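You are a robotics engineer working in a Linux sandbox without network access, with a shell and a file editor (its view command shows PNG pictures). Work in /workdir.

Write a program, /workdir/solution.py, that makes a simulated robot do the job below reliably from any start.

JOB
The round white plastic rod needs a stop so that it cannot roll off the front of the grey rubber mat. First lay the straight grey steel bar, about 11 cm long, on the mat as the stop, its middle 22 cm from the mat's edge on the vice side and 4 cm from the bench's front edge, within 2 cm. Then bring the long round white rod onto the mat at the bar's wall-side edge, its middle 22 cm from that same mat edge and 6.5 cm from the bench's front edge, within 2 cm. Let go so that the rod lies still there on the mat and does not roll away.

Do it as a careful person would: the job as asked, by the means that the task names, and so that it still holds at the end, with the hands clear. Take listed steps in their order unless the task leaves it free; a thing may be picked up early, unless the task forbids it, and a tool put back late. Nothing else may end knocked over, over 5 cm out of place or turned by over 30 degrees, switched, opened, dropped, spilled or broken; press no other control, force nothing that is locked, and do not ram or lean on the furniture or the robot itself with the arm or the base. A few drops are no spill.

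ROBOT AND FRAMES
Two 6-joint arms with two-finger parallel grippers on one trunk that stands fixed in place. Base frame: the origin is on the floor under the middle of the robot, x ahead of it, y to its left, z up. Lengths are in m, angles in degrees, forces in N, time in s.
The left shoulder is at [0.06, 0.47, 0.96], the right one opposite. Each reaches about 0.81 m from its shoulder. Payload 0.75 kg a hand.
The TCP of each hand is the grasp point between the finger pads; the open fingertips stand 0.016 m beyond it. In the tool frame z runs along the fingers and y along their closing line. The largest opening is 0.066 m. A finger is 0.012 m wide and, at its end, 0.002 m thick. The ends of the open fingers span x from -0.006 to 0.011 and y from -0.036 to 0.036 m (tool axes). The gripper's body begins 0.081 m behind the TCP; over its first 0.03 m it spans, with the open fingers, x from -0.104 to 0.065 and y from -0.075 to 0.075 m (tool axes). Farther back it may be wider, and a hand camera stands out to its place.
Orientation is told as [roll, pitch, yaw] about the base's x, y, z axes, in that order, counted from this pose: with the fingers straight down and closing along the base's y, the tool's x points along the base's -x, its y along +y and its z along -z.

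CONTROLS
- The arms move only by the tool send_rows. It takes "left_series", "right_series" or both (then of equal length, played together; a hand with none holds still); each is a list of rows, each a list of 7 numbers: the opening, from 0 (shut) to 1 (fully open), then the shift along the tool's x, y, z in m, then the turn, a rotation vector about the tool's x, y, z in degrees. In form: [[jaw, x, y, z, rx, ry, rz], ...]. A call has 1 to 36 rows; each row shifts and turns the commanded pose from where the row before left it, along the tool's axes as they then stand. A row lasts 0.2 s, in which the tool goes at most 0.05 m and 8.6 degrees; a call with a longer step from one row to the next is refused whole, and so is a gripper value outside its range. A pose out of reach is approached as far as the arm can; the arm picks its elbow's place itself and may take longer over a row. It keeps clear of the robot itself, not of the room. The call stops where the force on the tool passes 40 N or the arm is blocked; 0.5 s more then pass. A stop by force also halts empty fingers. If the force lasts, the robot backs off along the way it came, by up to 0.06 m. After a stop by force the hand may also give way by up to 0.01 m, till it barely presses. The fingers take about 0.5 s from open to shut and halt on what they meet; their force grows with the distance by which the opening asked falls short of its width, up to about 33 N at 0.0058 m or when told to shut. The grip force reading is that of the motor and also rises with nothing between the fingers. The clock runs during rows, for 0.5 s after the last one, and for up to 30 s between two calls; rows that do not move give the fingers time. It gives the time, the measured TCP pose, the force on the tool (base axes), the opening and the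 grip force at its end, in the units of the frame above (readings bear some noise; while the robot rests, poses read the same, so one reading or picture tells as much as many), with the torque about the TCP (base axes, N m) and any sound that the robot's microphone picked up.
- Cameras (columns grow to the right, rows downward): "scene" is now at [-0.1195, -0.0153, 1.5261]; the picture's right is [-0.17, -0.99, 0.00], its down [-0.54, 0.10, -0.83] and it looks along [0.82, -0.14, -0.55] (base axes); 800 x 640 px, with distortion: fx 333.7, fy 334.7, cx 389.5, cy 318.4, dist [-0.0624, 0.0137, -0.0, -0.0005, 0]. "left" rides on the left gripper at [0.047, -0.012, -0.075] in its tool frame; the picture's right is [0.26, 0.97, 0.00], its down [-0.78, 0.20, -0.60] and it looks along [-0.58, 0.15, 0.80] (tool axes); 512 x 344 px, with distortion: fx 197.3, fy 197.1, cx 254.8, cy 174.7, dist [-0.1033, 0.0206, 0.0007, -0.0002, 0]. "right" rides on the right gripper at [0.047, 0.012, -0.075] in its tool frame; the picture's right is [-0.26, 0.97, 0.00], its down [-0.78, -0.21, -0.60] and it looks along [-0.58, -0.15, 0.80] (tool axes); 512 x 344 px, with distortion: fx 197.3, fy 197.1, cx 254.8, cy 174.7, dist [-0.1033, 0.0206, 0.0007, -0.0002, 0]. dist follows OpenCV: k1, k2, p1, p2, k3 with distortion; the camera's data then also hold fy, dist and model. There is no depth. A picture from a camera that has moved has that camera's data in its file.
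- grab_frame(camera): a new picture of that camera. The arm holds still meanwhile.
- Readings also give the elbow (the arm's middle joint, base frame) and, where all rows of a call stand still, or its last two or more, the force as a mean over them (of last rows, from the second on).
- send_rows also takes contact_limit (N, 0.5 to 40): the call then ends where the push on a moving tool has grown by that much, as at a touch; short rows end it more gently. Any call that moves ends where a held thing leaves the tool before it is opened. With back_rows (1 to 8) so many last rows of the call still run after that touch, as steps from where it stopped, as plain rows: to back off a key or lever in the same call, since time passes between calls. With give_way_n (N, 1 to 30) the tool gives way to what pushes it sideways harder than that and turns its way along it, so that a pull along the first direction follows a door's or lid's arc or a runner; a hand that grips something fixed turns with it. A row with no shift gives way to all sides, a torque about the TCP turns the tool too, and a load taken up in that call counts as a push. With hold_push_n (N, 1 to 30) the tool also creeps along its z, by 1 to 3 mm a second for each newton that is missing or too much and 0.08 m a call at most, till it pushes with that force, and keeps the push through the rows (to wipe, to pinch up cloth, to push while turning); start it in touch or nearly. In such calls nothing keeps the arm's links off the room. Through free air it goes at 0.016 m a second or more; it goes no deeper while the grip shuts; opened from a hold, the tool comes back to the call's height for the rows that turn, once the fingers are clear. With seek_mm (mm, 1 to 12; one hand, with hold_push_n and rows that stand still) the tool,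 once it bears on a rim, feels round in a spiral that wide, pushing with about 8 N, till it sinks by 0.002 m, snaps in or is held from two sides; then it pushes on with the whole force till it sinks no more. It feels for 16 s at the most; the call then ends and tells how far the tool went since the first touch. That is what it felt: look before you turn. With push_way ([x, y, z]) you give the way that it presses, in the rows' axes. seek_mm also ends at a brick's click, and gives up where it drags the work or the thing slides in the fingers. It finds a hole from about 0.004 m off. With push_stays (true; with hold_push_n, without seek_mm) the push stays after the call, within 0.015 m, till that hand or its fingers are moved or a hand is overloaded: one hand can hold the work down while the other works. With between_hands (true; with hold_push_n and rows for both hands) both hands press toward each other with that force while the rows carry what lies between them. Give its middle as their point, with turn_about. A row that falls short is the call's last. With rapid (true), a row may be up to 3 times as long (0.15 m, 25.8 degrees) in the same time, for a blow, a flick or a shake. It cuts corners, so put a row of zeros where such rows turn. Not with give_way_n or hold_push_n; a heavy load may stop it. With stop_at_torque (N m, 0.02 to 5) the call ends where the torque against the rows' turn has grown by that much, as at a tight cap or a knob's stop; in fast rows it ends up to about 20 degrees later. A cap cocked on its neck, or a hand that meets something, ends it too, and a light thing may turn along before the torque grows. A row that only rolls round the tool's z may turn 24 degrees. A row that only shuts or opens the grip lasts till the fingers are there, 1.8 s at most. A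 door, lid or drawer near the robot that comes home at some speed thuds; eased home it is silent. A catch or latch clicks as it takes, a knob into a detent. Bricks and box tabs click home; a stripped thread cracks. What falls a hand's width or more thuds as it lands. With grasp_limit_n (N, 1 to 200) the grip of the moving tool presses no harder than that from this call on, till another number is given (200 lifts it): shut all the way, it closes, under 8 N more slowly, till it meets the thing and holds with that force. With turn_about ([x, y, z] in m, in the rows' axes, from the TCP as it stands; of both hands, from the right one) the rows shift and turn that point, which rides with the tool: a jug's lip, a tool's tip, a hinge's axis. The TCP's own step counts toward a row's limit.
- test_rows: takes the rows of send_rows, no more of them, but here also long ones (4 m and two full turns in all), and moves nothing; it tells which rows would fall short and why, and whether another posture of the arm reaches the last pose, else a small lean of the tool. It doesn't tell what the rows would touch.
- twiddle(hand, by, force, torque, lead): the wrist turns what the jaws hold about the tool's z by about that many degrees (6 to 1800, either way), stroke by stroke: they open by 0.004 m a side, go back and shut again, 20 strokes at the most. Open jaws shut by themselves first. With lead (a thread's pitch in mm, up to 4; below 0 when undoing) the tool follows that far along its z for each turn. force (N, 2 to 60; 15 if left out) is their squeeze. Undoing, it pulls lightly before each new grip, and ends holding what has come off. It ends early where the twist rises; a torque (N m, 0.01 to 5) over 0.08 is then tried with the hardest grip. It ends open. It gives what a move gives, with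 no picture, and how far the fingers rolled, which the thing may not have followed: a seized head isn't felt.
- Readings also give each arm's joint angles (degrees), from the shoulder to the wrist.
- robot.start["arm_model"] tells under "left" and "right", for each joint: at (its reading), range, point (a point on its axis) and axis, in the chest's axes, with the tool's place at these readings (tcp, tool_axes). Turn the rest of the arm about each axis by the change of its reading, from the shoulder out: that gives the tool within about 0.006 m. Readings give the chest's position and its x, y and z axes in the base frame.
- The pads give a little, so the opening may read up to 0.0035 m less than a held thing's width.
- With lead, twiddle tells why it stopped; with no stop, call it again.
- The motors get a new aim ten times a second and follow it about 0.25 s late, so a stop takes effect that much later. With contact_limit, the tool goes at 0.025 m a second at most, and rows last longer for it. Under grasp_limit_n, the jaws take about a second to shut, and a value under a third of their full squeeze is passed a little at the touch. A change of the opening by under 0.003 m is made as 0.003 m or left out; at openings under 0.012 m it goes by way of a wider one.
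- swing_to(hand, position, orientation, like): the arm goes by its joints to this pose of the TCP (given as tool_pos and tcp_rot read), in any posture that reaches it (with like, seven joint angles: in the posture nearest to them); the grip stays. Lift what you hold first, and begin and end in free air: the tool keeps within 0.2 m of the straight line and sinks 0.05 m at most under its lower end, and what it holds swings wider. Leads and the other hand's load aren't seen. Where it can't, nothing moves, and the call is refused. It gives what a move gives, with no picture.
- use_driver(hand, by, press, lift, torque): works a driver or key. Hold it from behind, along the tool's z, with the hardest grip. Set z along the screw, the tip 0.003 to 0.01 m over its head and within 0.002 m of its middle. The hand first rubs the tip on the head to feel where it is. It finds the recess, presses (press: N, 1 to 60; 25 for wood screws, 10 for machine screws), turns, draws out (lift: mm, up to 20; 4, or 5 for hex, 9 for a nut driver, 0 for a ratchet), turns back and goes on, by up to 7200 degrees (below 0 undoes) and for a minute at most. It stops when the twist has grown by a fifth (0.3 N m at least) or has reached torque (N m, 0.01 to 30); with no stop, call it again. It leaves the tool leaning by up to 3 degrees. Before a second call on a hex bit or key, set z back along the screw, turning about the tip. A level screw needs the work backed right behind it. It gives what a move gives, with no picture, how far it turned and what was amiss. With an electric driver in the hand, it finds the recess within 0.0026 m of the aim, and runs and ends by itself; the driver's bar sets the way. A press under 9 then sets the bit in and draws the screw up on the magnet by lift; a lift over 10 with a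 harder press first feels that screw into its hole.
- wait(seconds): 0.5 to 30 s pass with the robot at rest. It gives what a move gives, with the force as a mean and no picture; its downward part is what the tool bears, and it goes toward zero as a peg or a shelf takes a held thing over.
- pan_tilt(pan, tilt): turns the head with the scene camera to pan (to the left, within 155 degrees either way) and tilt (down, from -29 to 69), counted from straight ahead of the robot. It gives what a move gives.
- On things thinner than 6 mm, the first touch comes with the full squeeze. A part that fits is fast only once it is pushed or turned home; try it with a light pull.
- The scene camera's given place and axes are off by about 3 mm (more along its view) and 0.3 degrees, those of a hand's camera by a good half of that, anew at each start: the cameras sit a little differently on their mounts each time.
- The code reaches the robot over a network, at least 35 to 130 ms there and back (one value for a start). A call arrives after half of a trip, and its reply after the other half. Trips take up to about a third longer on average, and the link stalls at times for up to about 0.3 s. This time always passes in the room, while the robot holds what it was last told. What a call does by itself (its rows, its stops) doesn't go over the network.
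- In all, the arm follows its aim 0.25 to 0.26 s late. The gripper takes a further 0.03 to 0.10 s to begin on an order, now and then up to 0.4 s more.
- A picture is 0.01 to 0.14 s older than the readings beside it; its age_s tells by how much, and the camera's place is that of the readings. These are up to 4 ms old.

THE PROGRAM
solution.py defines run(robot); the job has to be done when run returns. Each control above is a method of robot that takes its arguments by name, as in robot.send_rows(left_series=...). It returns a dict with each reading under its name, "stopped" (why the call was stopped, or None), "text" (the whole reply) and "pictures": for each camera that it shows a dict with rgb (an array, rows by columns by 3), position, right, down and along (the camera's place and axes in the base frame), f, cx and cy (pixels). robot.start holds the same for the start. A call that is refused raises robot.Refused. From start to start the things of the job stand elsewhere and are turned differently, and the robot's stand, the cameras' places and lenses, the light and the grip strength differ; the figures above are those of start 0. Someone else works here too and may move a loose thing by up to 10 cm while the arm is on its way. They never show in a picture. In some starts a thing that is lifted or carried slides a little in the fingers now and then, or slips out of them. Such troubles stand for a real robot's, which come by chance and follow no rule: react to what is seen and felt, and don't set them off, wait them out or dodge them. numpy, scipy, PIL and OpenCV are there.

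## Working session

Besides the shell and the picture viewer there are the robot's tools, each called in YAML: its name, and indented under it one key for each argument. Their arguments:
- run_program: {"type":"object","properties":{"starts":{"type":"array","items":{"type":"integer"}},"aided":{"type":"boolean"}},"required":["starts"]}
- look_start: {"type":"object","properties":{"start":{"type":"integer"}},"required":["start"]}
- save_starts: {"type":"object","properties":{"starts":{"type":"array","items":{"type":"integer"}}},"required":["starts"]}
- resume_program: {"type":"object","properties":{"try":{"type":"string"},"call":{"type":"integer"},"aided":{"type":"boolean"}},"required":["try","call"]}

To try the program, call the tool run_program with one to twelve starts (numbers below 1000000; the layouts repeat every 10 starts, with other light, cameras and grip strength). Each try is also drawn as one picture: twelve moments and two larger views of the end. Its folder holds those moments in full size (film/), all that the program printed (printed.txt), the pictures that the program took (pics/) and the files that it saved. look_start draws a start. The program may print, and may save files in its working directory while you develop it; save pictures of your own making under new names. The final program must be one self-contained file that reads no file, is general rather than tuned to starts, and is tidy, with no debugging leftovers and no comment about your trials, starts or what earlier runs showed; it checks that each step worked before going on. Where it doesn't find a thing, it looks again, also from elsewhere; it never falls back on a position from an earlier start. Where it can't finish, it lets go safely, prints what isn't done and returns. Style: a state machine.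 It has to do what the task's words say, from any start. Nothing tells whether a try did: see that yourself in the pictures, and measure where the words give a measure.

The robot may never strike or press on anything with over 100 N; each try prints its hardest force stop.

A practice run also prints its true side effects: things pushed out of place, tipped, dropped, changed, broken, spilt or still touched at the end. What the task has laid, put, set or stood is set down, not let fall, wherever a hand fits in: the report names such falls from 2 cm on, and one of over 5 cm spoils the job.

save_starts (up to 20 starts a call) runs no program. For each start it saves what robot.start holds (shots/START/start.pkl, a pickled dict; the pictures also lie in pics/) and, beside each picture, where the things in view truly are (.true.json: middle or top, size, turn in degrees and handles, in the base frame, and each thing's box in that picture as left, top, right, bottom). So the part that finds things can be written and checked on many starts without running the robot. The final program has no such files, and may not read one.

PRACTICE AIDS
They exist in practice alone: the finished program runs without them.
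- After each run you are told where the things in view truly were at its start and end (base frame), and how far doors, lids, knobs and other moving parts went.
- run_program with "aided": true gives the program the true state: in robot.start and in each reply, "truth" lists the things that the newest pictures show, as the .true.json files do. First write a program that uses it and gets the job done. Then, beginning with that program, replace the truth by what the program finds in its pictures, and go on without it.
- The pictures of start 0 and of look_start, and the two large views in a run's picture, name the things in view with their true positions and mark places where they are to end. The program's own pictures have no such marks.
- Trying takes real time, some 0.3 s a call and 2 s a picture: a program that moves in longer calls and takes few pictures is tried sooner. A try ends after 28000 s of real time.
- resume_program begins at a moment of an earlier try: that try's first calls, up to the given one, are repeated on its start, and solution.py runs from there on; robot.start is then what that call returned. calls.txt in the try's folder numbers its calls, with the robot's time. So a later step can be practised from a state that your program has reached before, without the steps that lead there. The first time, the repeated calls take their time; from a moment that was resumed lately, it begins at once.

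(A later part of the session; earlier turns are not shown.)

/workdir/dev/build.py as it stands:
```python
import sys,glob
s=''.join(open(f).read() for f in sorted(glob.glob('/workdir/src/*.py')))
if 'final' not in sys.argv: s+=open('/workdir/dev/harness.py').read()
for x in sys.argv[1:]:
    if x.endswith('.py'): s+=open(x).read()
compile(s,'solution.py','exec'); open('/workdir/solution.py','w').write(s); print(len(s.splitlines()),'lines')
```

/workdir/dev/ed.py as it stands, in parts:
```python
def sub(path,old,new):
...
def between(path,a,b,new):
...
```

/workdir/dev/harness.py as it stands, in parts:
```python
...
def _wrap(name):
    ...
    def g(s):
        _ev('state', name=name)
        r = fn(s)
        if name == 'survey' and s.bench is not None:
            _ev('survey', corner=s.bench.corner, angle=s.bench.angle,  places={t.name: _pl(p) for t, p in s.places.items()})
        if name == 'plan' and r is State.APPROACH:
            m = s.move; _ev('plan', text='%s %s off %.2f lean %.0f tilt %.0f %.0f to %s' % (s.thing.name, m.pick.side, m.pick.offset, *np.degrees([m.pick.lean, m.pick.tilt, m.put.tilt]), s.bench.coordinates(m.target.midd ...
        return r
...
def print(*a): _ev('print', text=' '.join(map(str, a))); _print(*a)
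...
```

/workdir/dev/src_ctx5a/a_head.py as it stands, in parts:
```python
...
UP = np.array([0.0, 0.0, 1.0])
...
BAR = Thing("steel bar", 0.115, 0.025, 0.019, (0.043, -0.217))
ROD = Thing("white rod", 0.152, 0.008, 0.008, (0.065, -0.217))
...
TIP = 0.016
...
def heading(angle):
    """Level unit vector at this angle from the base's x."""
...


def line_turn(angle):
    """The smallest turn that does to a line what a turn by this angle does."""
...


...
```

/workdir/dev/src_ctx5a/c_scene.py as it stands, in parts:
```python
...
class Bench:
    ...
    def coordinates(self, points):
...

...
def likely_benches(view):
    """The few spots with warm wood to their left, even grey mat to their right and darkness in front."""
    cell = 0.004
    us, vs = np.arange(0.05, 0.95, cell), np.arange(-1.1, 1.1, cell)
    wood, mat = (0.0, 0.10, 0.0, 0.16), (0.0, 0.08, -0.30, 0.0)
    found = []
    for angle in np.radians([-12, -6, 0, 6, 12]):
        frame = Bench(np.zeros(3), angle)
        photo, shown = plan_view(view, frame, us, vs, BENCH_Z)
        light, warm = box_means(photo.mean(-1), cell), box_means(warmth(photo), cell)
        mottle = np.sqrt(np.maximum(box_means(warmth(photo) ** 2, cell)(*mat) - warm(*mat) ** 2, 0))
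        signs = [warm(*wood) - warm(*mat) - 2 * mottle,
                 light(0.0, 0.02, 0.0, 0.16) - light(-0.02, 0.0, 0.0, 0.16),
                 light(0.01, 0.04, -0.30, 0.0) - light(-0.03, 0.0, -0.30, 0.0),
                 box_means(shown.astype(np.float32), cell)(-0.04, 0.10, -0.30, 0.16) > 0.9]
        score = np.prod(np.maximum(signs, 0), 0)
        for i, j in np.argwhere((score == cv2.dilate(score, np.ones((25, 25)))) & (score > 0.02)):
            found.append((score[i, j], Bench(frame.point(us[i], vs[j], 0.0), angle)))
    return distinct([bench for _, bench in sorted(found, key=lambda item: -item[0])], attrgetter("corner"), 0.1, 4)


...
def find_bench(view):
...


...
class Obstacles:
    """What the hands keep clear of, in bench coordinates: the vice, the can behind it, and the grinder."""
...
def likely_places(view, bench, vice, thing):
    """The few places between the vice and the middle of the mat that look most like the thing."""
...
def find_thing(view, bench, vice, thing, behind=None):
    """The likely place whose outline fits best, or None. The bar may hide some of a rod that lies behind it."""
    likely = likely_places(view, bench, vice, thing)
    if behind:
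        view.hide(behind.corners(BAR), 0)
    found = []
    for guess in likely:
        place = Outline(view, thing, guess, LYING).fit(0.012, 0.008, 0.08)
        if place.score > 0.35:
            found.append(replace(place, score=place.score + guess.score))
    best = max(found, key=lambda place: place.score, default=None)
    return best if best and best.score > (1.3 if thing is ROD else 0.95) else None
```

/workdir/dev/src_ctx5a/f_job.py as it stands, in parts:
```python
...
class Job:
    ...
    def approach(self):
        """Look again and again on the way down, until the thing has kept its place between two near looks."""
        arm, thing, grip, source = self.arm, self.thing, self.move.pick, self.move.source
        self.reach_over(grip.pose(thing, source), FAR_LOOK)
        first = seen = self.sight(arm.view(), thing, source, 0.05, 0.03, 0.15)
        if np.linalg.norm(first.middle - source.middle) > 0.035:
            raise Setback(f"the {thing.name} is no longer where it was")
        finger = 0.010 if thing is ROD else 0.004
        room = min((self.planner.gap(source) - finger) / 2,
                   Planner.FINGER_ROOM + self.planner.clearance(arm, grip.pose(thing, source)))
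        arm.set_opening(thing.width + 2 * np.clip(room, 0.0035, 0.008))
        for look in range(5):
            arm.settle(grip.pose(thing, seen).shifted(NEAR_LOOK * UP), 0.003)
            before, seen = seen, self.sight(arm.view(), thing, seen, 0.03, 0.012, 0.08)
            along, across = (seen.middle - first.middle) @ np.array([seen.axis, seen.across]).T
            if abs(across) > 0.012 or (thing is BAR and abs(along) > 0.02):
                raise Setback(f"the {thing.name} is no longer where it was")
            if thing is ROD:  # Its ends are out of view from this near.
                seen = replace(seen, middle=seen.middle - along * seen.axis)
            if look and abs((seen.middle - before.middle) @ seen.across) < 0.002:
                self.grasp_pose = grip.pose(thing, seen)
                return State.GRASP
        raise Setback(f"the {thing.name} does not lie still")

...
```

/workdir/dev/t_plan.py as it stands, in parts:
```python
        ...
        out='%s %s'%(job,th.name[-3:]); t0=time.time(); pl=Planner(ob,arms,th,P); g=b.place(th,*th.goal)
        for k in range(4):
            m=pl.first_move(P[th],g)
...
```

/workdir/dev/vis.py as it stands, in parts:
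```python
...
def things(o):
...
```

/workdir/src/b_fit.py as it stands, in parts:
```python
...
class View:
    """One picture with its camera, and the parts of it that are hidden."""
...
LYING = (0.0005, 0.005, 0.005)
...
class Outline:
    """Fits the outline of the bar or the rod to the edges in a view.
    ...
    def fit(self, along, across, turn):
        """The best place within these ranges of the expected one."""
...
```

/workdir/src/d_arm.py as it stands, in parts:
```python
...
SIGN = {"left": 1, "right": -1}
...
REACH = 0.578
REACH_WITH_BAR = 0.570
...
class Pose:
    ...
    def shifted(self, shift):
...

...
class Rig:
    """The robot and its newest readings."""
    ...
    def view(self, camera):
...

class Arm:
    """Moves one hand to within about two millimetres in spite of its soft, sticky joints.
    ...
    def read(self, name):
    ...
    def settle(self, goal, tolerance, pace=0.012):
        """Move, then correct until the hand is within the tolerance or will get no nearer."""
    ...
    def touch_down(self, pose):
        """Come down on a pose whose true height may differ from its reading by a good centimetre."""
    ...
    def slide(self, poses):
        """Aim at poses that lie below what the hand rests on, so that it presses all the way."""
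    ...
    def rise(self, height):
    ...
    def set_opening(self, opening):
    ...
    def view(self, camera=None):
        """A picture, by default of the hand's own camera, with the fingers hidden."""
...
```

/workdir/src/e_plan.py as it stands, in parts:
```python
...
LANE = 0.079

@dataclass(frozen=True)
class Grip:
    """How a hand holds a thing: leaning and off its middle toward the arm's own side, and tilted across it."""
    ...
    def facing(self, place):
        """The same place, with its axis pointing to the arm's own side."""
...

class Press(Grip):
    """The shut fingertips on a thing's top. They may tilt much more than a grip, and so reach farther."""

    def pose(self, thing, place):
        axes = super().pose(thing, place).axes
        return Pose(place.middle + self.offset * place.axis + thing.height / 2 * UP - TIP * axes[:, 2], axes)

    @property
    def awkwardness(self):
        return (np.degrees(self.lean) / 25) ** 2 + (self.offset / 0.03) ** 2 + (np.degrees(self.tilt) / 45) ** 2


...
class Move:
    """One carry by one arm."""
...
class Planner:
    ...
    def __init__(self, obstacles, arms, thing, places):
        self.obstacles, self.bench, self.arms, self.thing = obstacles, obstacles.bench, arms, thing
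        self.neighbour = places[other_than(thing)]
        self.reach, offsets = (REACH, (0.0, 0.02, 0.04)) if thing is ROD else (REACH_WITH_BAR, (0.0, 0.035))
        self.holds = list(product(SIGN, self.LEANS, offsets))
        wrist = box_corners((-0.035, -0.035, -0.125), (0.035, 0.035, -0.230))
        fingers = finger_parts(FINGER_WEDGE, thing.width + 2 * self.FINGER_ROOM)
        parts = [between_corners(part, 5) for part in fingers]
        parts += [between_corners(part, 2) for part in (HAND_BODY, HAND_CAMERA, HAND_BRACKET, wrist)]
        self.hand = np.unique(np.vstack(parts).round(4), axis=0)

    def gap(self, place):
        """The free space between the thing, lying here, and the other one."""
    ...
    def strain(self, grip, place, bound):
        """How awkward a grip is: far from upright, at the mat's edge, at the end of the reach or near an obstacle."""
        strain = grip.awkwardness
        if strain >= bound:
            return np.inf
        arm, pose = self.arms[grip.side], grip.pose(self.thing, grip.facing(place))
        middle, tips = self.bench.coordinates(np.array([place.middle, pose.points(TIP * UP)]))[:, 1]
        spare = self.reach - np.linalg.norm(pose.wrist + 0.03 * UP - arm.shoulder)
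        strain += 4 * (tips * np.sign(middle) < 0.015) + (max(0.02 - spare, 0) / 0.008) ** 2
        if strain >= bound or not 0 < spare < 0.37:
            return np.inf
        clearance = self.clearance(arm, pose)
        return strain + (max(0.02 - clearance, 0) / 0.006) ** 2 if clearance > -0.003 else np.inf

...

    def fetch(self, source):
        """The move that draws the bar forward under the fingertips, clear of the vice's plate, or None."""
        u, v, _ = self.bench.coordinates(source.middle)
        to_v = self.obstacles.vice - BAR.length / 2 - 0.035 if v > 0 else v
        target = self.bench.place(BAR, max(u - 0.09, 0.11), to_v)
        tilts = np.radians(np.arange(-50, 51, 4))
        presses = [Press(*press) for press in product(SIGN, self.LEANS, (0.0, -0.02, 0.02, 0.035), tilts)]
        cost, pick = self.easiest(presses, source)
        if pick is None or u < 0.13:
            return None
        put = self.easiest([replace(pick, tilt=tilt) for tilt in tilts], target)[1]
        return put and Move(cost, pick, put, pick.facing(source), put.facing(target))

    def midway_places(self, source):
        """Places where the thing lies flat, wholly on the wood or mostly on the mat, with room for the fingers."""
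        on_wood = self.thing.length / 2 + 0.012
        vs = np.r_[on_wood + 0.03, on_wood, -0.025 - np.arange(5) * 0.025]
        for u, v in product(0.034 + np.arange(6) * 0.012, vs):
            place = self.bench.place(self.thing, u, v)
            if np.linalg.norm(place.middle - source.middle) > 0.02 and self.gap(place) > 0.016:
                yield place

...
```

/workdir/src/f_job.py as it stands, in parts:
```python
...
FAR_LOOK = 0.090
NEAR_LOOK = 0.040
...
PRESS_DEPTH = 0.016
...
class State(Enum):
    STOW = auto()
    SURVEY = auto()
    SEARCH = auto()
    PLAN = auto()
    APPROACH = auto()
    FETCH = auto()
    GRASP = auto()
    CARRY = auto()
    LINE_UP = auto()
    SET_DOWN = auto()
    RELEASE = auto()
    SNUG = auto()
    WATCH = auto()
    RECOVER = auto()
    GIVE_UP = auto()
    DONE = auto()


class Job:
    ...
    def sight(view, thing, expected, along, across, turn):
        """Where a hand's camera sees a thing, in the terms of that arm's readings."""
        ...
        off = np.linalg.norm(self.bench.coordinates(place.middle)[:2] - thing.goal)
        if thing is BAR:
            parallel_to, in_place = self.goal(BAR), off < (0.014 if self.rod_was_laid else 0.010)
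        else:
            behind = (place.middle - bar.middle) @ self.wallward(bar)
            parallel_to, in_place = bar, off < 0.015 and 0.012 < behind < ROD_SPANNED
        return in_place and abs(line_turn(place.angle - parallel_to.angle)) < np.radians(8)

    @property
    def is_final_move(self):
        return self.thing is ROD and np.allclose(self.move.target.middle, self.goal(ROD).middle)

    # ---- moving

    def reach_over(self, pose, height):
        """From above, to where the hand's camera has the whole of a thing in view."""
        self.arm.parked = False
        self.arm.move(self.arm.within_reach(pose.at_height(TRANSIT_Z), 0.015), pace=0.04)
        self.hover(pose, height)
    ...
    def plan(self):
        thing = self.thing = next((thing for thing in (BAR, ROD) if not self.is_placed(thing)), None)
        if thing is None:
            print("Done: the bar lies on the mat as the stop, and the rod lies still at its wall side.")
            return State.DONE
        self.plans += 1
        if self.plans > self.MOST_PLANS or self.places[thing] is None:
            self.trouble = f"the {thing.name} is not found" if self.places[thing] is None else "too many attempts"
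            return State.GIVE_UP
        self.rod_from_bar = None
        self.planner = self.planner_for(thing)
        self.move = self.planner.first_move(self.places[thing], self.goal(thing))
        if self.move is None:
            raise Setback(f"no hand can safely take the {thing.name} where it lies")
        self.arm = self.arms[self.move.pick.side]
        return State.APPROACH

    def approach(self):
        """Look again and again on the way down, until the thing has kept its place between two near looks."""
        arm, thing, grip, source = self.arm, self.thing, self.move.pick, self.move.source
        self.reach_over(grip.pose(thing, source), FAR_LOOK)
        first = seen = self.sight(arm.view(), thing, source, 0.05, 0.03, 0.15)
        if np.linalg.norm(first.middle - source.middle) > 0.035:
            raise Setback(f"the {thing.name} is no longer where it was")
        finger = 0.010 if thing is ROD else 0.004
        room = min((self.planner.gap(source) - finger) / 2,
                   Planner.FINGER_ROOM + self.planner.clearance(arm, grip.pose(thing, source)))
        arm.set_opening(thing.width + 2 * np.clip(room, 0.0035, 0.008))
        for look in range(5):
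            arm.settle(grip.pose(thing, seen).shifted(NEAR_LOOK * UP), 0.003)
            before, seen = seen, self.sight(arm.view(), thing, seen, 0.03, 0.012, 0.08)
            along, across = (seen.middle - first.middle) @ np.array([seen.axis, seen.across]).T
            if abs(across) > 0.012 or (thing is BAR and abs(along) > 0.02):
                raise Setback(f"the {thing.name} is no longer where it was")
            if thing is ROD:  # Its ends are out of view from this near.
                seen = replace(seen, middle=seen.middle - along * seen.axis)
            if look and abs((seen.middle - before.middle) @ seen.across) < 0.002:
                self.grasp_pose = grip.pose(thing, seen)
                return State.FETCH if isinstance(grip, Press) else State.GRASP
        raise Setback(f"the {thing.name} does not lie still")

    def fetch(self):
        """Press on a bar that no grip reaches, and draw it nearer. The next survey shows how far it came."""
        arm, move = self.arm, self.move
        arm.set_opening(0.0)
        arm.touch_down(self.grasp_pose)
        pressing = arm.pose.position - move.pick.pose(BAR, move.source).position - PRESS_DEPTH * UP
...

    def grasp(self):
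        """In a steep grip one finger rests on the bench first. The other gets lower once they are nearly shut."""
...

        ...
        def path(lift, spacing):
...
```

```bash
cd /workdir && cat > dev/t_surv2.py <<'E'
import sys,time,pickle,glob; sys.path.insert(0,'dev')
import os; os.environ['OPENBLAS_NUM_THREADS']='1'
exec(''.join(open(f'src/{n}.py').read() for n in('a_head','b_fit','c_scene')))
R=eval(sys.argv[1]); out=[]
for f in sorted(sum([glob.glob(a) for a in sys.argv[2:]],[])):
    L=pickle.load(open(f+'/log.pkl','rb')); last=None
    E=pickle.load(open(f+'/ev.pkl','rb'))
    for e in E:
        if e['kind']=='survey' and e['places']['steel bar'] is not None:
            i=e['i']; ref=e['places']['steel bar'][0]
            if last is not None and np.linalg.norm(ref-last)<.003: continue
            last=ref
            v=View(L[i][2]['pictures']['scene']); b=find_bench(v); ob=Obstacles(v,b); row=[]
            for g in likely_places(v,b,ob.vice,BAR):
                p=Outline(v,BAR,g,LYING).fit(*R); d=(ref-g.middle)
                row.append((float(g.score),p.score,np.linalg.norm(p.middle-ref),d@g.axis,d@g.across,np.degrees(line_turn(e['places']['steel bar'][1]-g.angle))))
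            out.append((f[-7:],i,row))
pickle.dump(out,open('/tmp/sv%s.pkl'%sys.argv[2][5:8],'wb'))
E
cat > dev/t_surv3.py <<'E'
import pickle,numpy as np,glob
O=sum([pickle.load(open(f,'rb')) for f in sorted(glob.glob('/tmp/sv0*.pkl'))],[])
T=[];F=[]
for f,i,row in O:
    t=[r for r in row if r[2]<.009]; F+=[(r[0],r[1],f,i) for r in row if r[2]>=.009]
    if not t: print(f,i,'MISS',np.round(row,3).tolist()); continue
    t=max(t,key=lambda r:r[0]+r[1]); T.append(t)
    if t[0]+t[1]<1.13 or abs(t[5])>10 or abs(t[4])>.009: print(f,i,'rough %.2f fit %.2f err %.0f | off %.0f %.0f %.0f'%(t[0],t[1],t[2]*1e3,t[3]*1e3,t[4]*1e3,t[5]))
T=np.array(T); print(len(T),'true: rough min %.2f fit min %.2f sum min %.2f'%(T[:,0].min(),T[:,1].min(),(T[:,0]+T[:,1]).min()))
print('false top',[('%.2f %.2f'%x[:2],)+x[2:] for x in sorted([x for x in F if x[1]>.35],key=lambda x:-x[0]-x[1])[:8]])
E
(python dev/t_surv2.py '(0.02,0.018,0.3)' 'runs/013*' 'runs/015*' & python dev/t_surv2.py '(0.02,0.018,0.3)' 'runs/014*' 'runs/012*'; wait); python dev/t_surv3.py
```

```text
start22 53 rough 0.54 fit 0.70 err 0 | off -2 10 1
start23 21 rough 0.58 fit 0.62 err 0 | off 10 -3 14
start25 52 rough 0.55 fit 0.72 err 0 | off -1 9 -0
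start29 21 rough 0.79 fit 0.59 err 0 | off -1 -10 -2
start39 8 rough 0.40 fit 0.55 err 0 | off -12 8 -24
start39 92 rough 0.45 fit 0.54 err 5 | off -9 2 -26
start39 121 rough 0.47 fit 0.52 err 0 | off -5 2 -26
start39 177 rough 0.49 fit 0.56 err 0 | off -9 -2 -21
start39 299 rough 0.54 fit 0.65 err 0 | off 4 10 4
start39 367 rough 0.55 fit 0.64 err 0 | off 4 10 1
start39 556 rough 0.54 fit 0.65 err 0 | off 4 10 1
_start9 8 rough 0.49 fit 0.49 err 0 | off -7 -9 -6
start30 9 rough 0.83 fit 0.54 err 0 | off 1 -12 8
start30 21 rough 0.58 fit 0.58 err 0 | off -6 -6 -14
start30 108 rough 0.59 fit 0.63 err 0 | off 2 9 2
start32 52 rough 0.56 fit 0.73 err 0 | off -1 10 1
start36 22 rough 0.64 fit 0.49 err 0 | off -2 -6 -22
start36 65 rough 0.56 fit 0.43 err 0 | off 8 1 1
start36 106 rough 0.62 fit 0.47 err 0 | off 1 -5 0
start37 56 rough 0.35 fit 0.75 err 0 | off 2 1 -0
start39 21 rough 0.46 fit 0.53 err 0 | off -13 7 -30
73 true: rough min 0.35 fit min 0.43 sum min 0.96
false top [('0.47 0.36', 'start27', 21), ('0.39 0.41', 'start26', 105), ('0.36 0.44', 'start21', 69), ('0.35 0.45', 'start37', 56), ('0.29 0.48', 'start35', 79), ('0.36 0.41', 'start29', 66), ('0.39 0.36', 'start38', 9), ('0.39 0.35', 'start26', 105)]
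```

```bash
cd /workdir && time (python dev/t_surv2.py '(0.02,0.018,0.55)' 'runs/013*' 'runs/015*' & python dev/t_surv2.py '(0.02,0.018,0.55)' 'runs/014*' 'runs/012*'; wait); python dev/t_surv3.py | grep -v 'off .* [0-9]$' | cut -c1-330
```

```text
start23 21 rough 0.58 fit 0.62 err 0 | off 10 -3 14
start25 52 rough 0.55 fit 0.72 err 0 | off -1 9 -0
start29 21 rough 0.79 fit 0.59 err 0 | off -1 -10 -2
start39 8 rough 0.40 fit 0.59 err 0 | off -12 8 -24
start39 92 rough 0.45 fit 0.60 err 5 | off -9 2 -26
start39 121 rough 0.47 fit 0.57 err 0 | off -5 2 -26
start39 177 rough 0.49 fit 0.57 err 0 | off -9 -2 -21
_start9 8 rough 0.49 fit 0.49 err 0 | off -7 -9 -6
start30 21 rough 0.58 fit 0.58 err 0 | off -6 -6 -14
start36 22 rough 0.64 fit 0.51 err 0 | off -2 -6 -22
start37 56 rough 0.35 fit 0.75 err 0 | off 2 1 -0
start39 21 rough 0.46 fit 0.60 err 0 | off -13 7 -30
73 true: rough min 0.35 fit min 0.43 sum min 0.98
false top [('0.50 0.35', 'start39', 121), ('0.35 0.48', 'start37', 56), ('0.47 0.36', 'start27', 21), ('0.34 0.49', 'start39', 21), ('0.46 0.36', 'start34', 9), ('0.39 0.42', 'start38', 9), ('0.29 0.51', 'start35', 79), ('0.36 0.45', 'start21', 69)]
real	1m16.942s
user	2m20.464s
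sys	0m2.977s
```

```bash
cd /workdir && python - <<'E'
import sys; sys.path.insert(0,'dev')
from ed import *
c='src/c_scene.py'
sub(c,'''    found = []
    for guess in likely:
        place = Outline(view, thing, guess, LYING).fit(0.012, 0.008, 0.08)
''','''    ranges, least_score = ((0.03, 0.008, 0.08), 1.3) if thing is ROD else ((0.02, 0.018, 0.55), 0.92)
    found = []
    for guess in likely:
        place = Outline(view, thing, guess, LYING).fit(*ranges)
''')
sub(c,"best.score > (1.3 if thing is ROD else 0.95) else None","best.score > least_score else None")
e='src/e_plan.py'
between(e,'class Press(Grip):','@dataclass(frozen=True)\nclass Station:','''class Hook(Grip):
    """The shut fingertips behind a thing's far edge. They may tilt much more than a grip, and so reach farther."""

    def pose(self, thing, place):
        axes = super().pose(thing, place).axes
        beyond = (thing.width / 2 + 0.007) * place.across * np.sign(place.across @ axes[:, 2])
        tips = place.middle + self.offset * place.axis + beyond + thing.height / 2 * UP
        return Pose(tips - TIP * axes[:, 2], axes)

    def reach(self, thing):
        return REACH

    @property
    def awkwardness(self):
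        return (np.degrees(self.lean) / 25) ** 2 + (self.offset / 0.03) ** 2 + (np.degrees(self.tilt) / 30) ** 2


''')
sub(e,'''    @property
    def awkwardness(self):
        return (np.degrees(self.lean) / 25) ** 4''','''    def reach(self, thing):
        return REACH_WITH_BAR if thing is BAR else REACH

    @property
    def awkwardness(self):
        return (np.degrees(self.lean) / 25) ** 4''')
sub(e,'''        self.reach, offsets = (REACH, (0.0, 0.02, 0.04)) if thing is ROD else (REACH_WITH_BAR, (0.0, 0.035))
        self.holds = list(product(SIGN, self.LEANS, offsets))
''','''        self.holds = list(product(SIGN, self.LEANS, (0.0, 0.02, 0.04) if thing is ROD else (0.0, 0.035)))
''')
sub(e,"spare = self.reach - np","spare = grip.reach(self.thing) - np")
between(e,'    def fetch(self, source):','    def midway_places','''    def fetch(self, source):
        """The move that hooks the bar and draws it toward the front edge, or None."""
        target = replace(source, middle=source.middle - 0.05 * heading(self.bench.angle))
        if self.gap(target) < 0.03 or self.bench.coordinates(target.middle)[0] < LANE:
            return None
        tilts = np.radians(np.r_[-52:-20:3, 22:53:3])
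        hooks = [Hook(*hook) for hook in product(SIGN, self.LEANS, (0.0, -0.02, 0.02, 0.035), tilts)]
        costs = [self.strain(hook, source, np.inf) for hook in hooks]
        costs = [cost + self.strain(hook, target, np.inf) if cost < np.inf else cost for hook, cost in zip(hooks, costs)]
        hook = hooks[np.argmin(costs)]
        return Move(min(costs), hook, hook, hook.facing(source), hook.facing(target)) if min(costs) < np.inf else None

''')
f='src/f_job.py'
sub(f,"                return State.FETCH if isinstance(grip, Press) else State.GRASP\n","                return State.GRASP\n")
sub(f,"    FETCH = auto()\n    GRASP = auto()\n","    GRASP = auto()\n")
sub(f,"    APPROACH = auto()\n","    FETCH = auto()\n    APPROACH = auto()\n")
between(f,'    def fetch(self):','    def grasp(self):','')
sub(f,'''        return State.APPROACH

''','''        return State.FETCH if isinstance(self.move.pick, Hook) else State.APPROACH

    def fetch(self):
        """Hook a bar that no grip reaches, and draw it nearer. The next survey shows how far it came."""
        arm, move, hook = self.arm, self.move, self.move.pick
        arm.set_opening(0.0)
        self.reach_over(hook.pose(BAR, move.source), FAR_LOOK)
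        seen = self.sight(arm.view(), BAR, move.source, 0.025, 0.02, 0.15)
        for _ in range(2):
            arm.settle(hook.pose(BAR, seen).shifted(NEAR_LOOK * UP), 0.003)
            seen = self.sight(arm.view(), BAR, seen, 0.015, 0.012, 0.08)
        arm.touch_down(hook.pose(BAR, seen))
        pressing = arm.pose.shifted(-PRESS_DEPTH * UP)
        arm.slide([pressing, pressing.shifted(move.target.middle - move.source.middle)])
        arm.rise(0.035)
        return State.STOW

''')
sub('dev/harness.py',"r is State.APPROACH","r in (State.APPROACH, State.FETCH)")
sub('dev/t_plan.py',"for k in range(4):","for k in range(1 if uv else 4):")
E
python dev/t_plan.py 9,223,110 9,228,134 9,215,165 9,195,200 9,210,105 9,190,180 9,205,140 9,200,160
```

```text
9,223,110 bar | l off 0.02 c16.4 lean 14 tilt -49 -49 to [0.173 0.11 ] span 0.575 0.539 clr 0.007 0.016 4.7s
9,228,134 bar | l off 0.02 c16.8 lean 8 tilt -49 -49 to [0.178 0.134] span 0.576 0.540 clr 0.006 0.018 4.5s
9,215,165 bar | l off 0.00 c11.2 lean 4 tilt -49 -49 to [0.165 0.165] span 0.568 0.533 clr 0.008 0.018 4.6s
9,195,200 bar | l off 0.00 c6.3 lean -8 tilt -49 -49 to [0.145 0.2  ] span 0.561 0.527 clr 0.016 0.018 4.9s
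9,210,105 bar | l off 0.02 c10.9 lean 12 tilt -49 -49 to [0.16  0.105] span 0.573 0.538 clr 0.016 0.017 4.6s
9,190,180 bar | l off 0.00 c5.0 lean 0 tilt -46 -46 to [0.14 0.18] span 0.557 0.523 clr 0.017 0.023 4.7s
9,205,140 bar | l off 0.00 c7.6 lean 8 tilt -49 -49 to [0.155 0.14 ] span 0.568 0.534 clr 0.016 0.018 4.3s
9,200,160 bar | l off 0.00 c39.8 lean 24 tilt -26 -10 to [0.082 0.1  ] span 0.565 0.556 clr 0.005 0.028 3.8s
347
```

```bash
cd /workdir && python dev/build.py
```

```text
1436 lines
```

resume_program:
  try: "runs/014_start39"
  call: 19
  aided: true

```text
start 39: the program ran to its end; ended at 388 s after 233 calls; force stops 0; side effects: none; picture: runs/016_start39/film.png
truly, at the start (base frame, m): tarnished steel bar middle [0.528, 0.048, 0.889], turned -90.0 degrees; rubber bench mat top [0.475, -0.36, 0.888], turned -90.0 degrees; long white rod middle [0.447, 0.036, 0.884], turned -90.0 degrees; aluminium workpiece middle [0.38, 0.237, 1.024], turned -93.0 degrees; vice jaw middle [0.368, 0.237, 0.955], slid to -0.0004 (shut -0.036, open 0.07); vice handle middle [0.274, 0.238, 0.933], turned to -39.4 degrees (shut 0.0, open 360.0); vice tommy bar middle [0.271, 0.28, 0.882], slid to -0.0 (shut 0.0, open 0.132); throttle safety catch middle [0.543, -0.237, 0.948], turned to -0.0 degrees (shut 0.0, open 65.0); air hose coupler middle [0.53, -0.297, 0.908], turned -12.0 degrees; coupler locking sleeve middle [0.534, -0.276, 0.908], slid to -0.0 (shut 0.0, open 0.005); throttle lever middle [0.551, -0.199, 0.942], turned to -0.0 degrees (shut 0.0, open 10.0); air die grinder middle [0.552, -0.194, 0.912], turned -12.0 degrees; lamp power switch middle [0.379, -0.2, 0.767], turned to 14.0 degrees (shut -14.0, open 14.0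); rag can lid middle [0.7, 0.139, 1.064], turned -90.0 degrees; fine buffing disc middle [0.585, -0.043, 0.909], turned -12.0 degrees; stainless rag can middle [0.7, 0.139, 0.971], turned -90.0 degrees
truly, at the end (base frame, m): tarnished steel bar middle [0.445, -0.304, 0.897], turned -91.0 degrees; rubber bench mat top [0.475, -0.36, 0.888], turned -90.0 degrees; long white rod middle [0.469, -0.308, 0.892], turned -91.0 degrees; aluminium workpiece middle [0.38, 0.237, 1.024], turned -92.0 degrees; vice jaw middle [0.368, 0.237, 0.955], slid to -0.0002 (shut -0.036, open 0.07); vice handle middle [0.274, 0.238, 0.933], turned to -20.4 degrees (shut 0.0, open 360.0); vice tommy bar middle [0.271, 0.261, 0.871], slid to -0.0 (shut 0.0, open 0.132); throttle safety catch middle [0.544, -0.276, 0.948], turned to 0.1 degrees (shut 0.0, open 65.0); air hose coupler middle [0.561, -0.335, 0.909], turned 7.0 degrees; coupler locking sleeve middle [0.558, -0.314, 0.909], slid to -0.0 (shut 0.0, open 0.005); throttle lever middle [0.54, -0.237, 0.942], turned to -0.0 degrees (shut 0.0, open 10.0); air die grinder middle [0.546, -0.231, 0.913], turned 7.0 degrees; rubber bench mat middle [0.63, -0.445, 0.884], turned -91.0 degrees
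truly, parts that move: vice jaw slides from -36 (shut) to 70 (open) mm: -0.4 at the start, -0.4 to -0.2 on the way, -0.2 at the end; vice handle turns from 0 (shut) to 360 (open) degrees: -39.4 at the start, -39.4 to -20.4 on the way, -20.4 at the end; vice tommy bar slides from 0 (shut) to 132 (open) mm: -0 at the start, -0 to -0 on the way, -0 at the end; throttle safety catch turns from 0 (shut) to 65 (open) degrees: -0 at the start, -0 to 0.1 on the way, 0.1 at the end; coupler locking sleeve slides from 0 (shut) to 5 (open) mm: -0 at the start, -0 to -0 on the way, -0 at the end; throttle lever turns from 0 (shut) to 10 (open) degrees: -0 at the start, -0 to -0 on the way, -0 at the end; lamp power switch turns from -14 (shut) to 14 (open) degrees: 14 at the start, 14 to 14 on the way, 14 at the end; grinder spindle turns from 0 (shut) to 360 (open) degrees: 0 at the start, 0 to 121.3 on the way, 14.3 at the end
Done: the bar lies on the mat as the stop, and the rod lies still at its wall side.
```

```bash
cd /workdir; cp -r src dev/src_ctx5b; python dev/rep.py runs/016_start39 | grep -v ' fit ' | sed 's/| rod.*//' | cut -c1-130; python - <<'E'
import pickle,sys,numpy as np; sys.path.insert(0,'dev')
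from vis import things
L=pickle.load(open('runs/016_start39/log.pkl','rb'))
last={}
for i,(n,k,o) in enumerate(L):
    if 'truth' not in o: continue
    T=things(o)
    for nm in ('air die grinder','vice tommy bar','fine buffing disc'):
        if nm in T:
            c=np.round(T[nm]['centre'],3).tolist()
            if last.get(nm,(None,))[0]!=c: print(i,n,nm,c,T[nm].get('yaw'),'prev seen',last.get(nm,(0,0))[1])
            last[nm]=(c,i)
E
```

```text
8   survey [ -0.1  -5.0] | bar [222.7 106.5] -91.5 s1.00 TRUE [223.0 104.0] z889.0 -92.0 
8   >> steel bar left off 0.04 lean 8 tilt -52 -52 to [0.173 0.106]
30   survey [ -0.1  -5.0] | bar [222.6 106.4] -91.6 s1.00 TRUE [223.0 104.0] z889.0 -92.0 
30   >> steel bar left off 0.04 lean 8 tilt -52 -52 to [0.173 0.106]
57   survey [ -0.1  -5.0] | bar [197.1 109.8] -69.5 s1.08 TRUE [196.0 102.0] z889.0 -71.0 
57   >> steel bar left off 0.04 lean 30 tilt -18 -6 to [0.094 0.07 ]
100   survey [ -0.1  -5.0] | bar [ 95.1  71.4] -92.1 s1.41 TRUE [ 95.0  64.0] z889.0 -92.0 
100   >> steel bar right off 0.00 lean 28 tilt 10 0 to [ 0.043 -0.217]
143   survey [ -0.1  -5.0] | bar [ 45.4 -216.7] -89.6 s1.15 TRUE [ 45.0 -224.0] z897.0 -91.0 
143   >> white rod right off 0.04 lean 24 tilt 3 0 to [ 0.065 -0.217]
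233   survey [ -0.1  -5.0] | bar [ 48.1 -216.3] -90.9 s1.10 TRUE [ 45.0 -224.0] z897.0 -91.0 
233   >> Done: the bar lies on the mat as the stop, and the rod lies still at its wall side.
calls 234 time 388.2
0 start vice tommy bar [0.271, 0.276, 0.878] None prev seen 0
10 send_rows fine buffing disc [0.585, -0.043, 0.909] -12.0 prev seen 0
54 send_rows vice tommy bar [0.271, 0.261, 0.871] None prev seen 31
62 send_rows air die grinder [0.552, -0.194, 0.912] -12.0 prev seen 0
84 send_rows air die grinder [0.526, -0.189, 0.911] -12.0 prev seen 83
84 send_rows fine buffing disc [0.561, -0.039, 0.909] -12.0 prev seen 83
85 send_rows air die grinder [0.508, -0.191, 0.908] 174.0 prev seen 84
85 send_rows fine buffing disc [0.528, -0.038, 0.909] -6.0 prev seen 84
86 send_rows air die grinder [0.538, -0.225, 0.912] 6.0 prev seen 85
86 send_rows fine buffing disc [0.525, -0.072, 0.909] 6.0 prev seen 85
87 send_rows air die grinder [0.546, -0.23, 0.913] 7.0 prev seen 86
87 send_rows fine buffing disc [0.527, -0.077, 0.909] 7.0 prev seen 86
88 send_rows air die grinder [0.545, -0.23, 0.913] 7.0 prev seen 87
89 send_rows air die grinder [0.544, -0.23, 0.912] 7.0 prev seen 88
89 send_rows fine buffing disc [0.525, -0.077, 0.909] 7.0 prev seen 88
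90 send_rows air die grinder [0.544, -0.231, 0.913] 7.0 prev seen 89
90 send_rows fine buffing disc [0.526, -0.078, 0.909] 7.0 prev seen 89
93 send_rows air die grinder [0.546, -0.231, 0.913] 7.0 prev seen 92
93 send_rows fine buffing disc [0.527, -0.078, 0.909] 8.0 prev seen 92
```

```bash
cd /workdir && python dev/rep.py runs/016_start39 m 9 56 | grep -v -e survey -e '^[0-9]* [A-Z]*$' | cut -c1-118; python - <<'E'
import pickle,sys,numpy as np; sys.path.insert(0,'dev')
from vis import things
L=pickle.load(open('runs/016_start39/log.pkl','rb'))
for i in list(range(48,56))+list(range(78,90)):
    n,k,o=L[i]
    if 'left_tool_pos' not in o: continue
    T=things(o); t=T.get('tarnished steel bar',{})
    print(i,(np.array(o['left_tool_pos'])-[.4,-.08,.88])*1e3//1,np.round(o['left_tcp_rot']),'bar',(np.array(t.get('centre',[0,0,0]))-[.4,-.08,.88])*1e3//1,t.get('yaw'),'tommy',T.get('vice tommy bar',{}).get('centre'),o['left_grip_width'])
E
```

```text
10     l free [180.6 187.1 232.6] err [  1.4   1.5   2.6   0.2   0.3  -0.2] w0.0 Fz -6.5 
11     l free [230.6 157.5 117.7] err [  1.2   1.2  -1.1  -0.1  -0.1   0.2] w0.0 Fz -1.0 
12   fit bar 0.52 [  2.6   1.8   0.8  -0.9   0.1  -1.8] at [221.0 104.2] -90.7  TRUE [223.0 104.0] z889.0 -92.0
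13     l free [228.1 141.0  72.2] err [ -0.3  -0.3   3.4  -0.3  -0.2  -0.2] w0.0 Fz 5.4 
14   fit bar 0.42 [  1.5  -2.7   0.9  -3.6  -0.8  -2.8] at [223.7 105.6] -89.7  TRUE [223.0 104.0] z889.0 -92.0
15     l free [229.3 143.2  68.6] err [ -1.3   0.3  -0.2   0.2   0.2   0.0] w0.0 Fz 0.4 
16   fit bar 0.45 [  0.8   3.3  -1.8   0.1   0.8   0.1] at [220.4 106.4] -91.5  TRUE [223.0 104.0] z889.0 -92.0
17     l free [228.4 143.2  46.7] err [ -0.0  -0.3  -0.1   0.1  -0.0   0.1] w0.0 Fz 4.3 
18     l STEP [228.7 143.2  46.7] err [  0.3  -0.3   3.0  -0.0  -0.1   0.1] w0.0 Fz 5.5 
19     l STEP [229.7 143.7  44.3] err [  1.3   0.2   3.6  -0.0  -0.2   0.1] w0.0 Fz 5.7 
20     l STEP [230.4 143.8  39.2] err [  2.0   0.3   1.5   0.2  -0.3   0.2] w0.0 Fz 4.3 
21     l STEP [230.7 143.0  38.7] err [  2.3  -0.5   4.0  -0.2  -0.3   0.2] w0.0 Fz 5.3 
23     l STEP [231.8 140.1  27.9] err [  0.3  -1.9   2.5  -0.3  -0.2  -0.3] w0.0 Fz 5.4 
24     l STEP [182.4 141.6  29.4] err [  0.9  -0.4   4.0  -0.5  -0.4  -0.1] w0.0 Fz -5.3 
25     l free [180.2 140.3  65.5] err [ -2.2  -1.3   1.1  -0.4   0.2  -0.2] w0.0 Fz -8.0 
26     l free [158.2 160.4 232.9] err [ -2.8   0.4   2.9  -0.1  -0.2  -0.1] w0.0 Fz -7.2 
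27     l free [-118.8 550.6 258.3] err [  1.3   0.4  -1.9   0.2   0.2  -0.1] w65.7 Fz 3.2 
30   >> steel bar left off 0.04 lean 8 tilt -52 -52 to [0.173 0.106]
32     l free [178.5 182.1 229.9] err [ -0.7  -3.3  -0.1  -0.4   0.0   0.1] w0.0 Fz -6.2 
33     l free [229.3 155.1 120.9] err [ -0.1  -1.0   2.1  -0.1  -0.1  -0.1] w0.0 Fz -1.5 
34   fit bar 0.52 [  2.9   0.8   2.3  -2.2  -1.4  -1.7] at [221.8 104.3] -89.4  TRUE [223.0 104.0] z889.0 -92.0
35     l free [228.8 140.6  75.6] err [  0.4  -1.0   6.8  -0.7  -0.8  -0.3] w0.0 Fz 5.2 
36     l free [227.6 141.4  68.8] err [ -0.8  -0.2   0.0  -0.1   0.1  -0.2] w0.0 Fz 0.7 
37   fit bar 0.44 [  2.9  -0.3   1.0  -1.8  -1.6   0.7] at [222.1 107.3] -88.3  TRUE [223.0 104.0] z889.0 -92.0
38     l free [228.8 144.9  67.5] err [  0.8   0.2  -1.3   0.1   0.2   0.2] w0.0 Fz -0.1 
39   fit bar 0.46 [  0.0   1.2  -1.3  -0.2  -0.2   1.2] at [220.9 107.3] -89.6  TRUE [223.0 104.0] z889.0 -92.0
40     l free [228.7 146.1  46.0] err [  1.0   1.6  -0.8   0.0  -0.1   0.2] w0.0 Fz 5.3 
41     l STEP [227.7 145.6  43.0] err [ -0.0   1.1   0.0  -0.3   0.3   0.2] w0.0 Fz 2.6 
42     l STEP [228.5 146.2  36.8] err [  0.8   1.7  -3.2   0.4   0.3   0.1] w0.0 Fz 1.2 
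43     l STEP [228.4 146.2  35.2] err [  0.7   1.7  -1.8   0.3   0.2   0.2] w0.0 Fz 3.8 
44     l STEP [229.4 145.5  34.6] err [  1.7   1.0   0.6   0.1   0.1   0.2] w0.0 Fz 1.2 
45     l STEP [229.9 145.5  32.9] err [  2.2   1.0   1.9  -0.2  -0.3   0.3] w0.0 Fz 3.8 
46     l STEP [229.7 145.4  28.0] err [  2.0   0.9   0.0  -0.3   0.0   0.4] w0.0 Fz 5.6 
47     l STEP [230.0 145.7  27.6] err [  2.3   1.2   2.6  -0.2  -0.2   0.4] w0.0 Fz 5.1 
48     l STEP [230.5 145.5  27.1] err [  2.8   1.0   5.1  -0.1  -0.7   0.1] w0.0 Fz 8.1 
50     l STEP [233.4 143.7  28.4] err [  2.7  -1.7  17.1  -1.3  -1.5   0.2] w0.0 Fz 10.4 
51     l STEP [186.5 146.3  26.3] err [  5.8   0.9  15.0  -0.6  -1.2   0.2] w0.0 Fz -0.9 
52     l free [183.6 143.4  60.7] err [ -2.9  -2.9  -0.6  -0.0  -0.1  -0.5] w0.0 Fz -8.3 
53     l free [160.9 164.0 231.0] err [ -3.6   0.7   1.0  -0.1  -0.2   0.0] w0.0 Fz -8.5 
54     l free [-119.2 551.3 261.9] err [  0.9   1.1   1.7  -0.3   0.2  -0.6] w66.1 Fz 6.2 
calls 234 time 388.2
48 [230. 145.  27.] [ 53.  -5. -96.] bar [222. 104.   9.] -92.0 tommy None 0.0
49 [230. 145.  27.] [ 53.  -5. -96.] bar [222. 104.   9.] -92.0 tommy None 0.0
50 [233. 143.  28.] [ 55.  -6. -96.] bar [222. 104.   9.] -92.0 tommy None 0.0
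51 [186. 146.  26.] [ 54.  -5. -96.] bar [196. 102.   9.] -71.0 tommy None 0.0
52 [183. 143.  60.] [ 54.  -5. -97.] bar [195. 102.   9.] -71.0 tommy None 0.0
53 [160. 164. 230.] [ 55.  -5. -97.] bar [195. 102.   9.] -71.0 tommy None 0.0
54 [-120.  551.  261.] [ -0.  -0. -91.] bar [195. 102.   9.] -71.0 tommy [0.271, 0.261, 0.871] 0.0661
55 [-120.  550.  259.] [ -0.   0. -90.] bar [195. 102.   9.] -71.0 tommy [0.271, 0.261, 0.871] 0.0661
78 [184. 128.  27.] [ 21. -29. -81.] bar [195. 102.   9.] -71.0 tommy None 0.0331
79 [184. 128.  27.] [ 21. -29. -81.] bar [195. 102.   9.] -71.0 tommy None 0.0331
80 [184. 128.  27.] [ 21. -29. -81.] bar [195. 102.   9.] -71.0 tommy None 0.0331
81 [184. 128.  27.] [ 21. -29. -81.] bar [195. 102.   9.] -71.0 tommy None 0.0331
82 [184. 127.  29.] [ 21. -29. -81.] bar [195. 102.  11.] -71.0 tommy None 0.0274
83 [182. 128.  36.] [ 21. -29. -81.] bar [194. 104.  14.] -72.0 tommy None 0.0247
84 [143. 135.  40.] [ 21. -28. -90.] bar [152. 108.  17.] -81.0 tommy None 0.0247
85 [ 98. 136.  41.] [  21.  -28. -100.] bar [101. 108.  18.] -92.0 tommy None 0.0247
86 [94. 96. 44.] [  7. -30. -94.] bar [93. 70. 20.] -92.0 tommy None 0.0247
87 [97. 90. 47.] [  7. -30. -94.] bar [96. 64. 22.] -92.0 tommy None 0.0247
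88 [97. 90. 44.] [  7. -29. -94.] bar [96. 64. 20.] -92.0 tommy None 0.0247
89 [97. 90. 39.] [  7. -29. -94.] bar [95. 64. 14.] -92.0 tommy None 0.0247
```

```bash
cd /workdir && python - <<'E'
import pickle,sys,numpy as np; sys.path.insert(0,'dev')
exec(''.join(open(f'src/{n}.py').read() for n in('a_head','b_fit','c_scene','d_arm')))
from vis import things
np.set_printoptions(precision=3,suppress=True,linewidth=200)
L=pickle.load(open('runs/016_start39/log.pkl','rb'))
class R: pass
r=R(); r.start=L[0][2]; rig=Rig(r); a=Arm(rig,'left')
T=things(L[0][2]); 
for k in T:
    if 'vice' in k or 'work' in k: print(k,{x:T[k][x] for x in T[k] if x in('centre','size','yaw')})
print('pivots',a.pivots)
for i in (21,23,24,48,50,51,78,85):
    rig.reading=L[i][2]; p=a.pose; e=np.array(L[i][2]['left_elbow']); w=p.wrist
    d=(w-e)/np.linalg.norm(w-e); c=np.array([.38,.237,1.041]); t=(c-e)@d; q=e+t*d
    print(i,'wrist',w,'elbow',e,'len %.3f'%np.linalg.norm(w-e),'nearest to workpiece top',q,'dist %.3f'%np.linalg.norm(q-c),'from wrist %.3f'%np.linalg.norm(q-w),L[i][2]['left_contact_force'],L[i][2].get('sound'))
for i in range(len(L)):
    t=things(L[i][2]).get('aluminium workpiece') if 'truth' in L[i][2] else None
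    if t and i<60: print(i,t['centre'],t['yaw'],end=' | ')
E
```

```text
aluminium workpiece {'centre': [0.38, 0.237, 1.024], 'size': [0.038, 0.052, 0.036], 'yaw': -92.0}
vice jaw {'centre': [0.368, 0.237, 0.955]}
vice handle {'centre': [0.274, 0.238, 0.933]}
vice tommy bar {'centre': [0.271, 0.276, 0.878]}
pivots [[0.06  0.47  0.912]
 [0.06  0.47  0.96 ]
 [0.11  0.422 1.258]
 [0.254 0.283 1.25 ]
 [0.326 0.214 1.246]
 [0.331 0.207 1.142]]
21 wrist [0.475 0.095 1.04 ] elbow [0.258 0.291 1.109] len 0.300 nearest to workpiece top [0.358 0.2   1.077] dist 0.056 from wrist 0.161 [-3.1, 0.3, 5.3] None
23 wrist [0.476 0.095 1.028] elbow [0.26  0.289 1.104] len 0.300 nearest to workpiece top [0.358 0.201 1.07 ] dist 0.051 from wrist 0.164 [-1.8, 0.7, 5.4] None
24 wrist [0.425 0.096 1.029] elbow [0.232 0.294 1.142] len 0.299 nearest to workpiece top [0.343 0.18  1.077] dist 0.077 from wrist 0.128 [16.7, -16.7, -5.3] None
48 wrist [0.473 0.092 1.027] elbow [0.259 0.288 1.104] len 0.300 nearest to workpiece top [0.356 0.199 1.069] dist 0.053 from wrist 0.164 [-5.2, 3.2, 8.1] None
50 wrist [0.473 0.093 1.024] elbow [0.259 0.288 1.104] len 0.300 nearest to workpiece top [0.356 0.2   1.067] dist 0.052 from wrist 0.164 [10.2, -10.6, 10.4] None
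51 wrist [0.426 0.094 1.023] elbow [0.233 0.292 1.139] len 0.300 nearest to workpiece top [0.342 0.181 1.073] dist 0.075 from wrist 0.131 [15.3, -14.6, -0.9] None
78 wrist [0.499 0.125 1.072] elbow [0.266 0.308 1.117] len 0.300 nearest to workpiece top [0.378 0.22  1.095] dist 0.057 from wrist 0.156 [2.5, -2.8, 6.5] None
85 wrist [0.445 0.156 1.087] elbow [0.224 0.336 1.18 ] len 0.300 nearest to workpiece top [0.384 0.205 1.112] dist 0.078 from wrist 0.082 [16.7, -8.2, -8.6] None
0 [0.38, 0.237, 1.024] -92.0 | 1 [0.38, 0.237, 1.024] -92.0 | 2 [0.38, 0.237, 1.024] -92.0 | 3 [0.38, 0.237, 1.024] -92.0 | 4 [0.38, 0.237, 1.024] -92.0 | 5 [0.38, 0.237, 1.024] -92.0 | 6 [0.38, 0.237, 1.024] -92.0 | 7 [0.38, 0.237, 1.024] -92.0 | 8 [0.38, 0.237, 1.024] -92.0 | 9 [0.38, 0.237, 1.024] -92.0 | 10 [0.38, 0.237, 1.024] -92.0 | 26 [0.38, 0.237, 1.024] -92.0 | 27 [0.38, 0.237, 1.024] -92.0 | 28 [0.38, 0.237, 1.024] -92.0 | 29 [0.38, 0.237, 1.024] -92.0 | 30 [0.38, 0.237, 1.024] -92.0 | 31 [0.38, 0.237, 1.024] -92.0 | 32 [0.38, 0.237, 1.024] -92.0 | 53 [0.38, 0.237, 1.024] -92.0 | 54 [0.38, 0.237, 1.024] -92.0 | 55 [0.38, 0.237, 1.024] -92.0 | 56 [0.38, 0.237, 1.024] -92.0 | 57 [0.38, 0.237, 1.024] -92.0 | 58 [0.38, 0.237, 1.024] -92.0 | 59 [0.38, 0.237, 1.024] -92.0 | 
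```

```bash
cd /workdir && ls runs/016_start39/film/; python - <<'E'
import cv2,glob,numpy as np
fs=sorted(glob.glob('runs/016_start39/film/*.png'))
ims=[cv2.imread(f) for f in fs[1:5]]; print([i.shape for i in ims])
ims=[cv2.resize(i[int(.08*i.shape[0]):int(.55*i.shape[0]),int(.1*i.shape[1]):int(.6*i.shape[1])],(600,450),interpolation=cv2.INTER_CUBIC) for i in ims]
cv2.imwrite('pics/a.png',np.vstack([np.hstack(ims[:2]),np.hstack(ims[2:])]))
E
```

```text
00_40s.png
01_57s.png
02_74s.png
03_98s.png
04_116s.png
05_146s.png
06_172s.png
07_213s.png
08_250s.png
09_298s.png
10_344s.png
11_388s.png
[(400, 640, 3), (400, 640, 3), (400, 640, 3), (400, 640, 3)]
```

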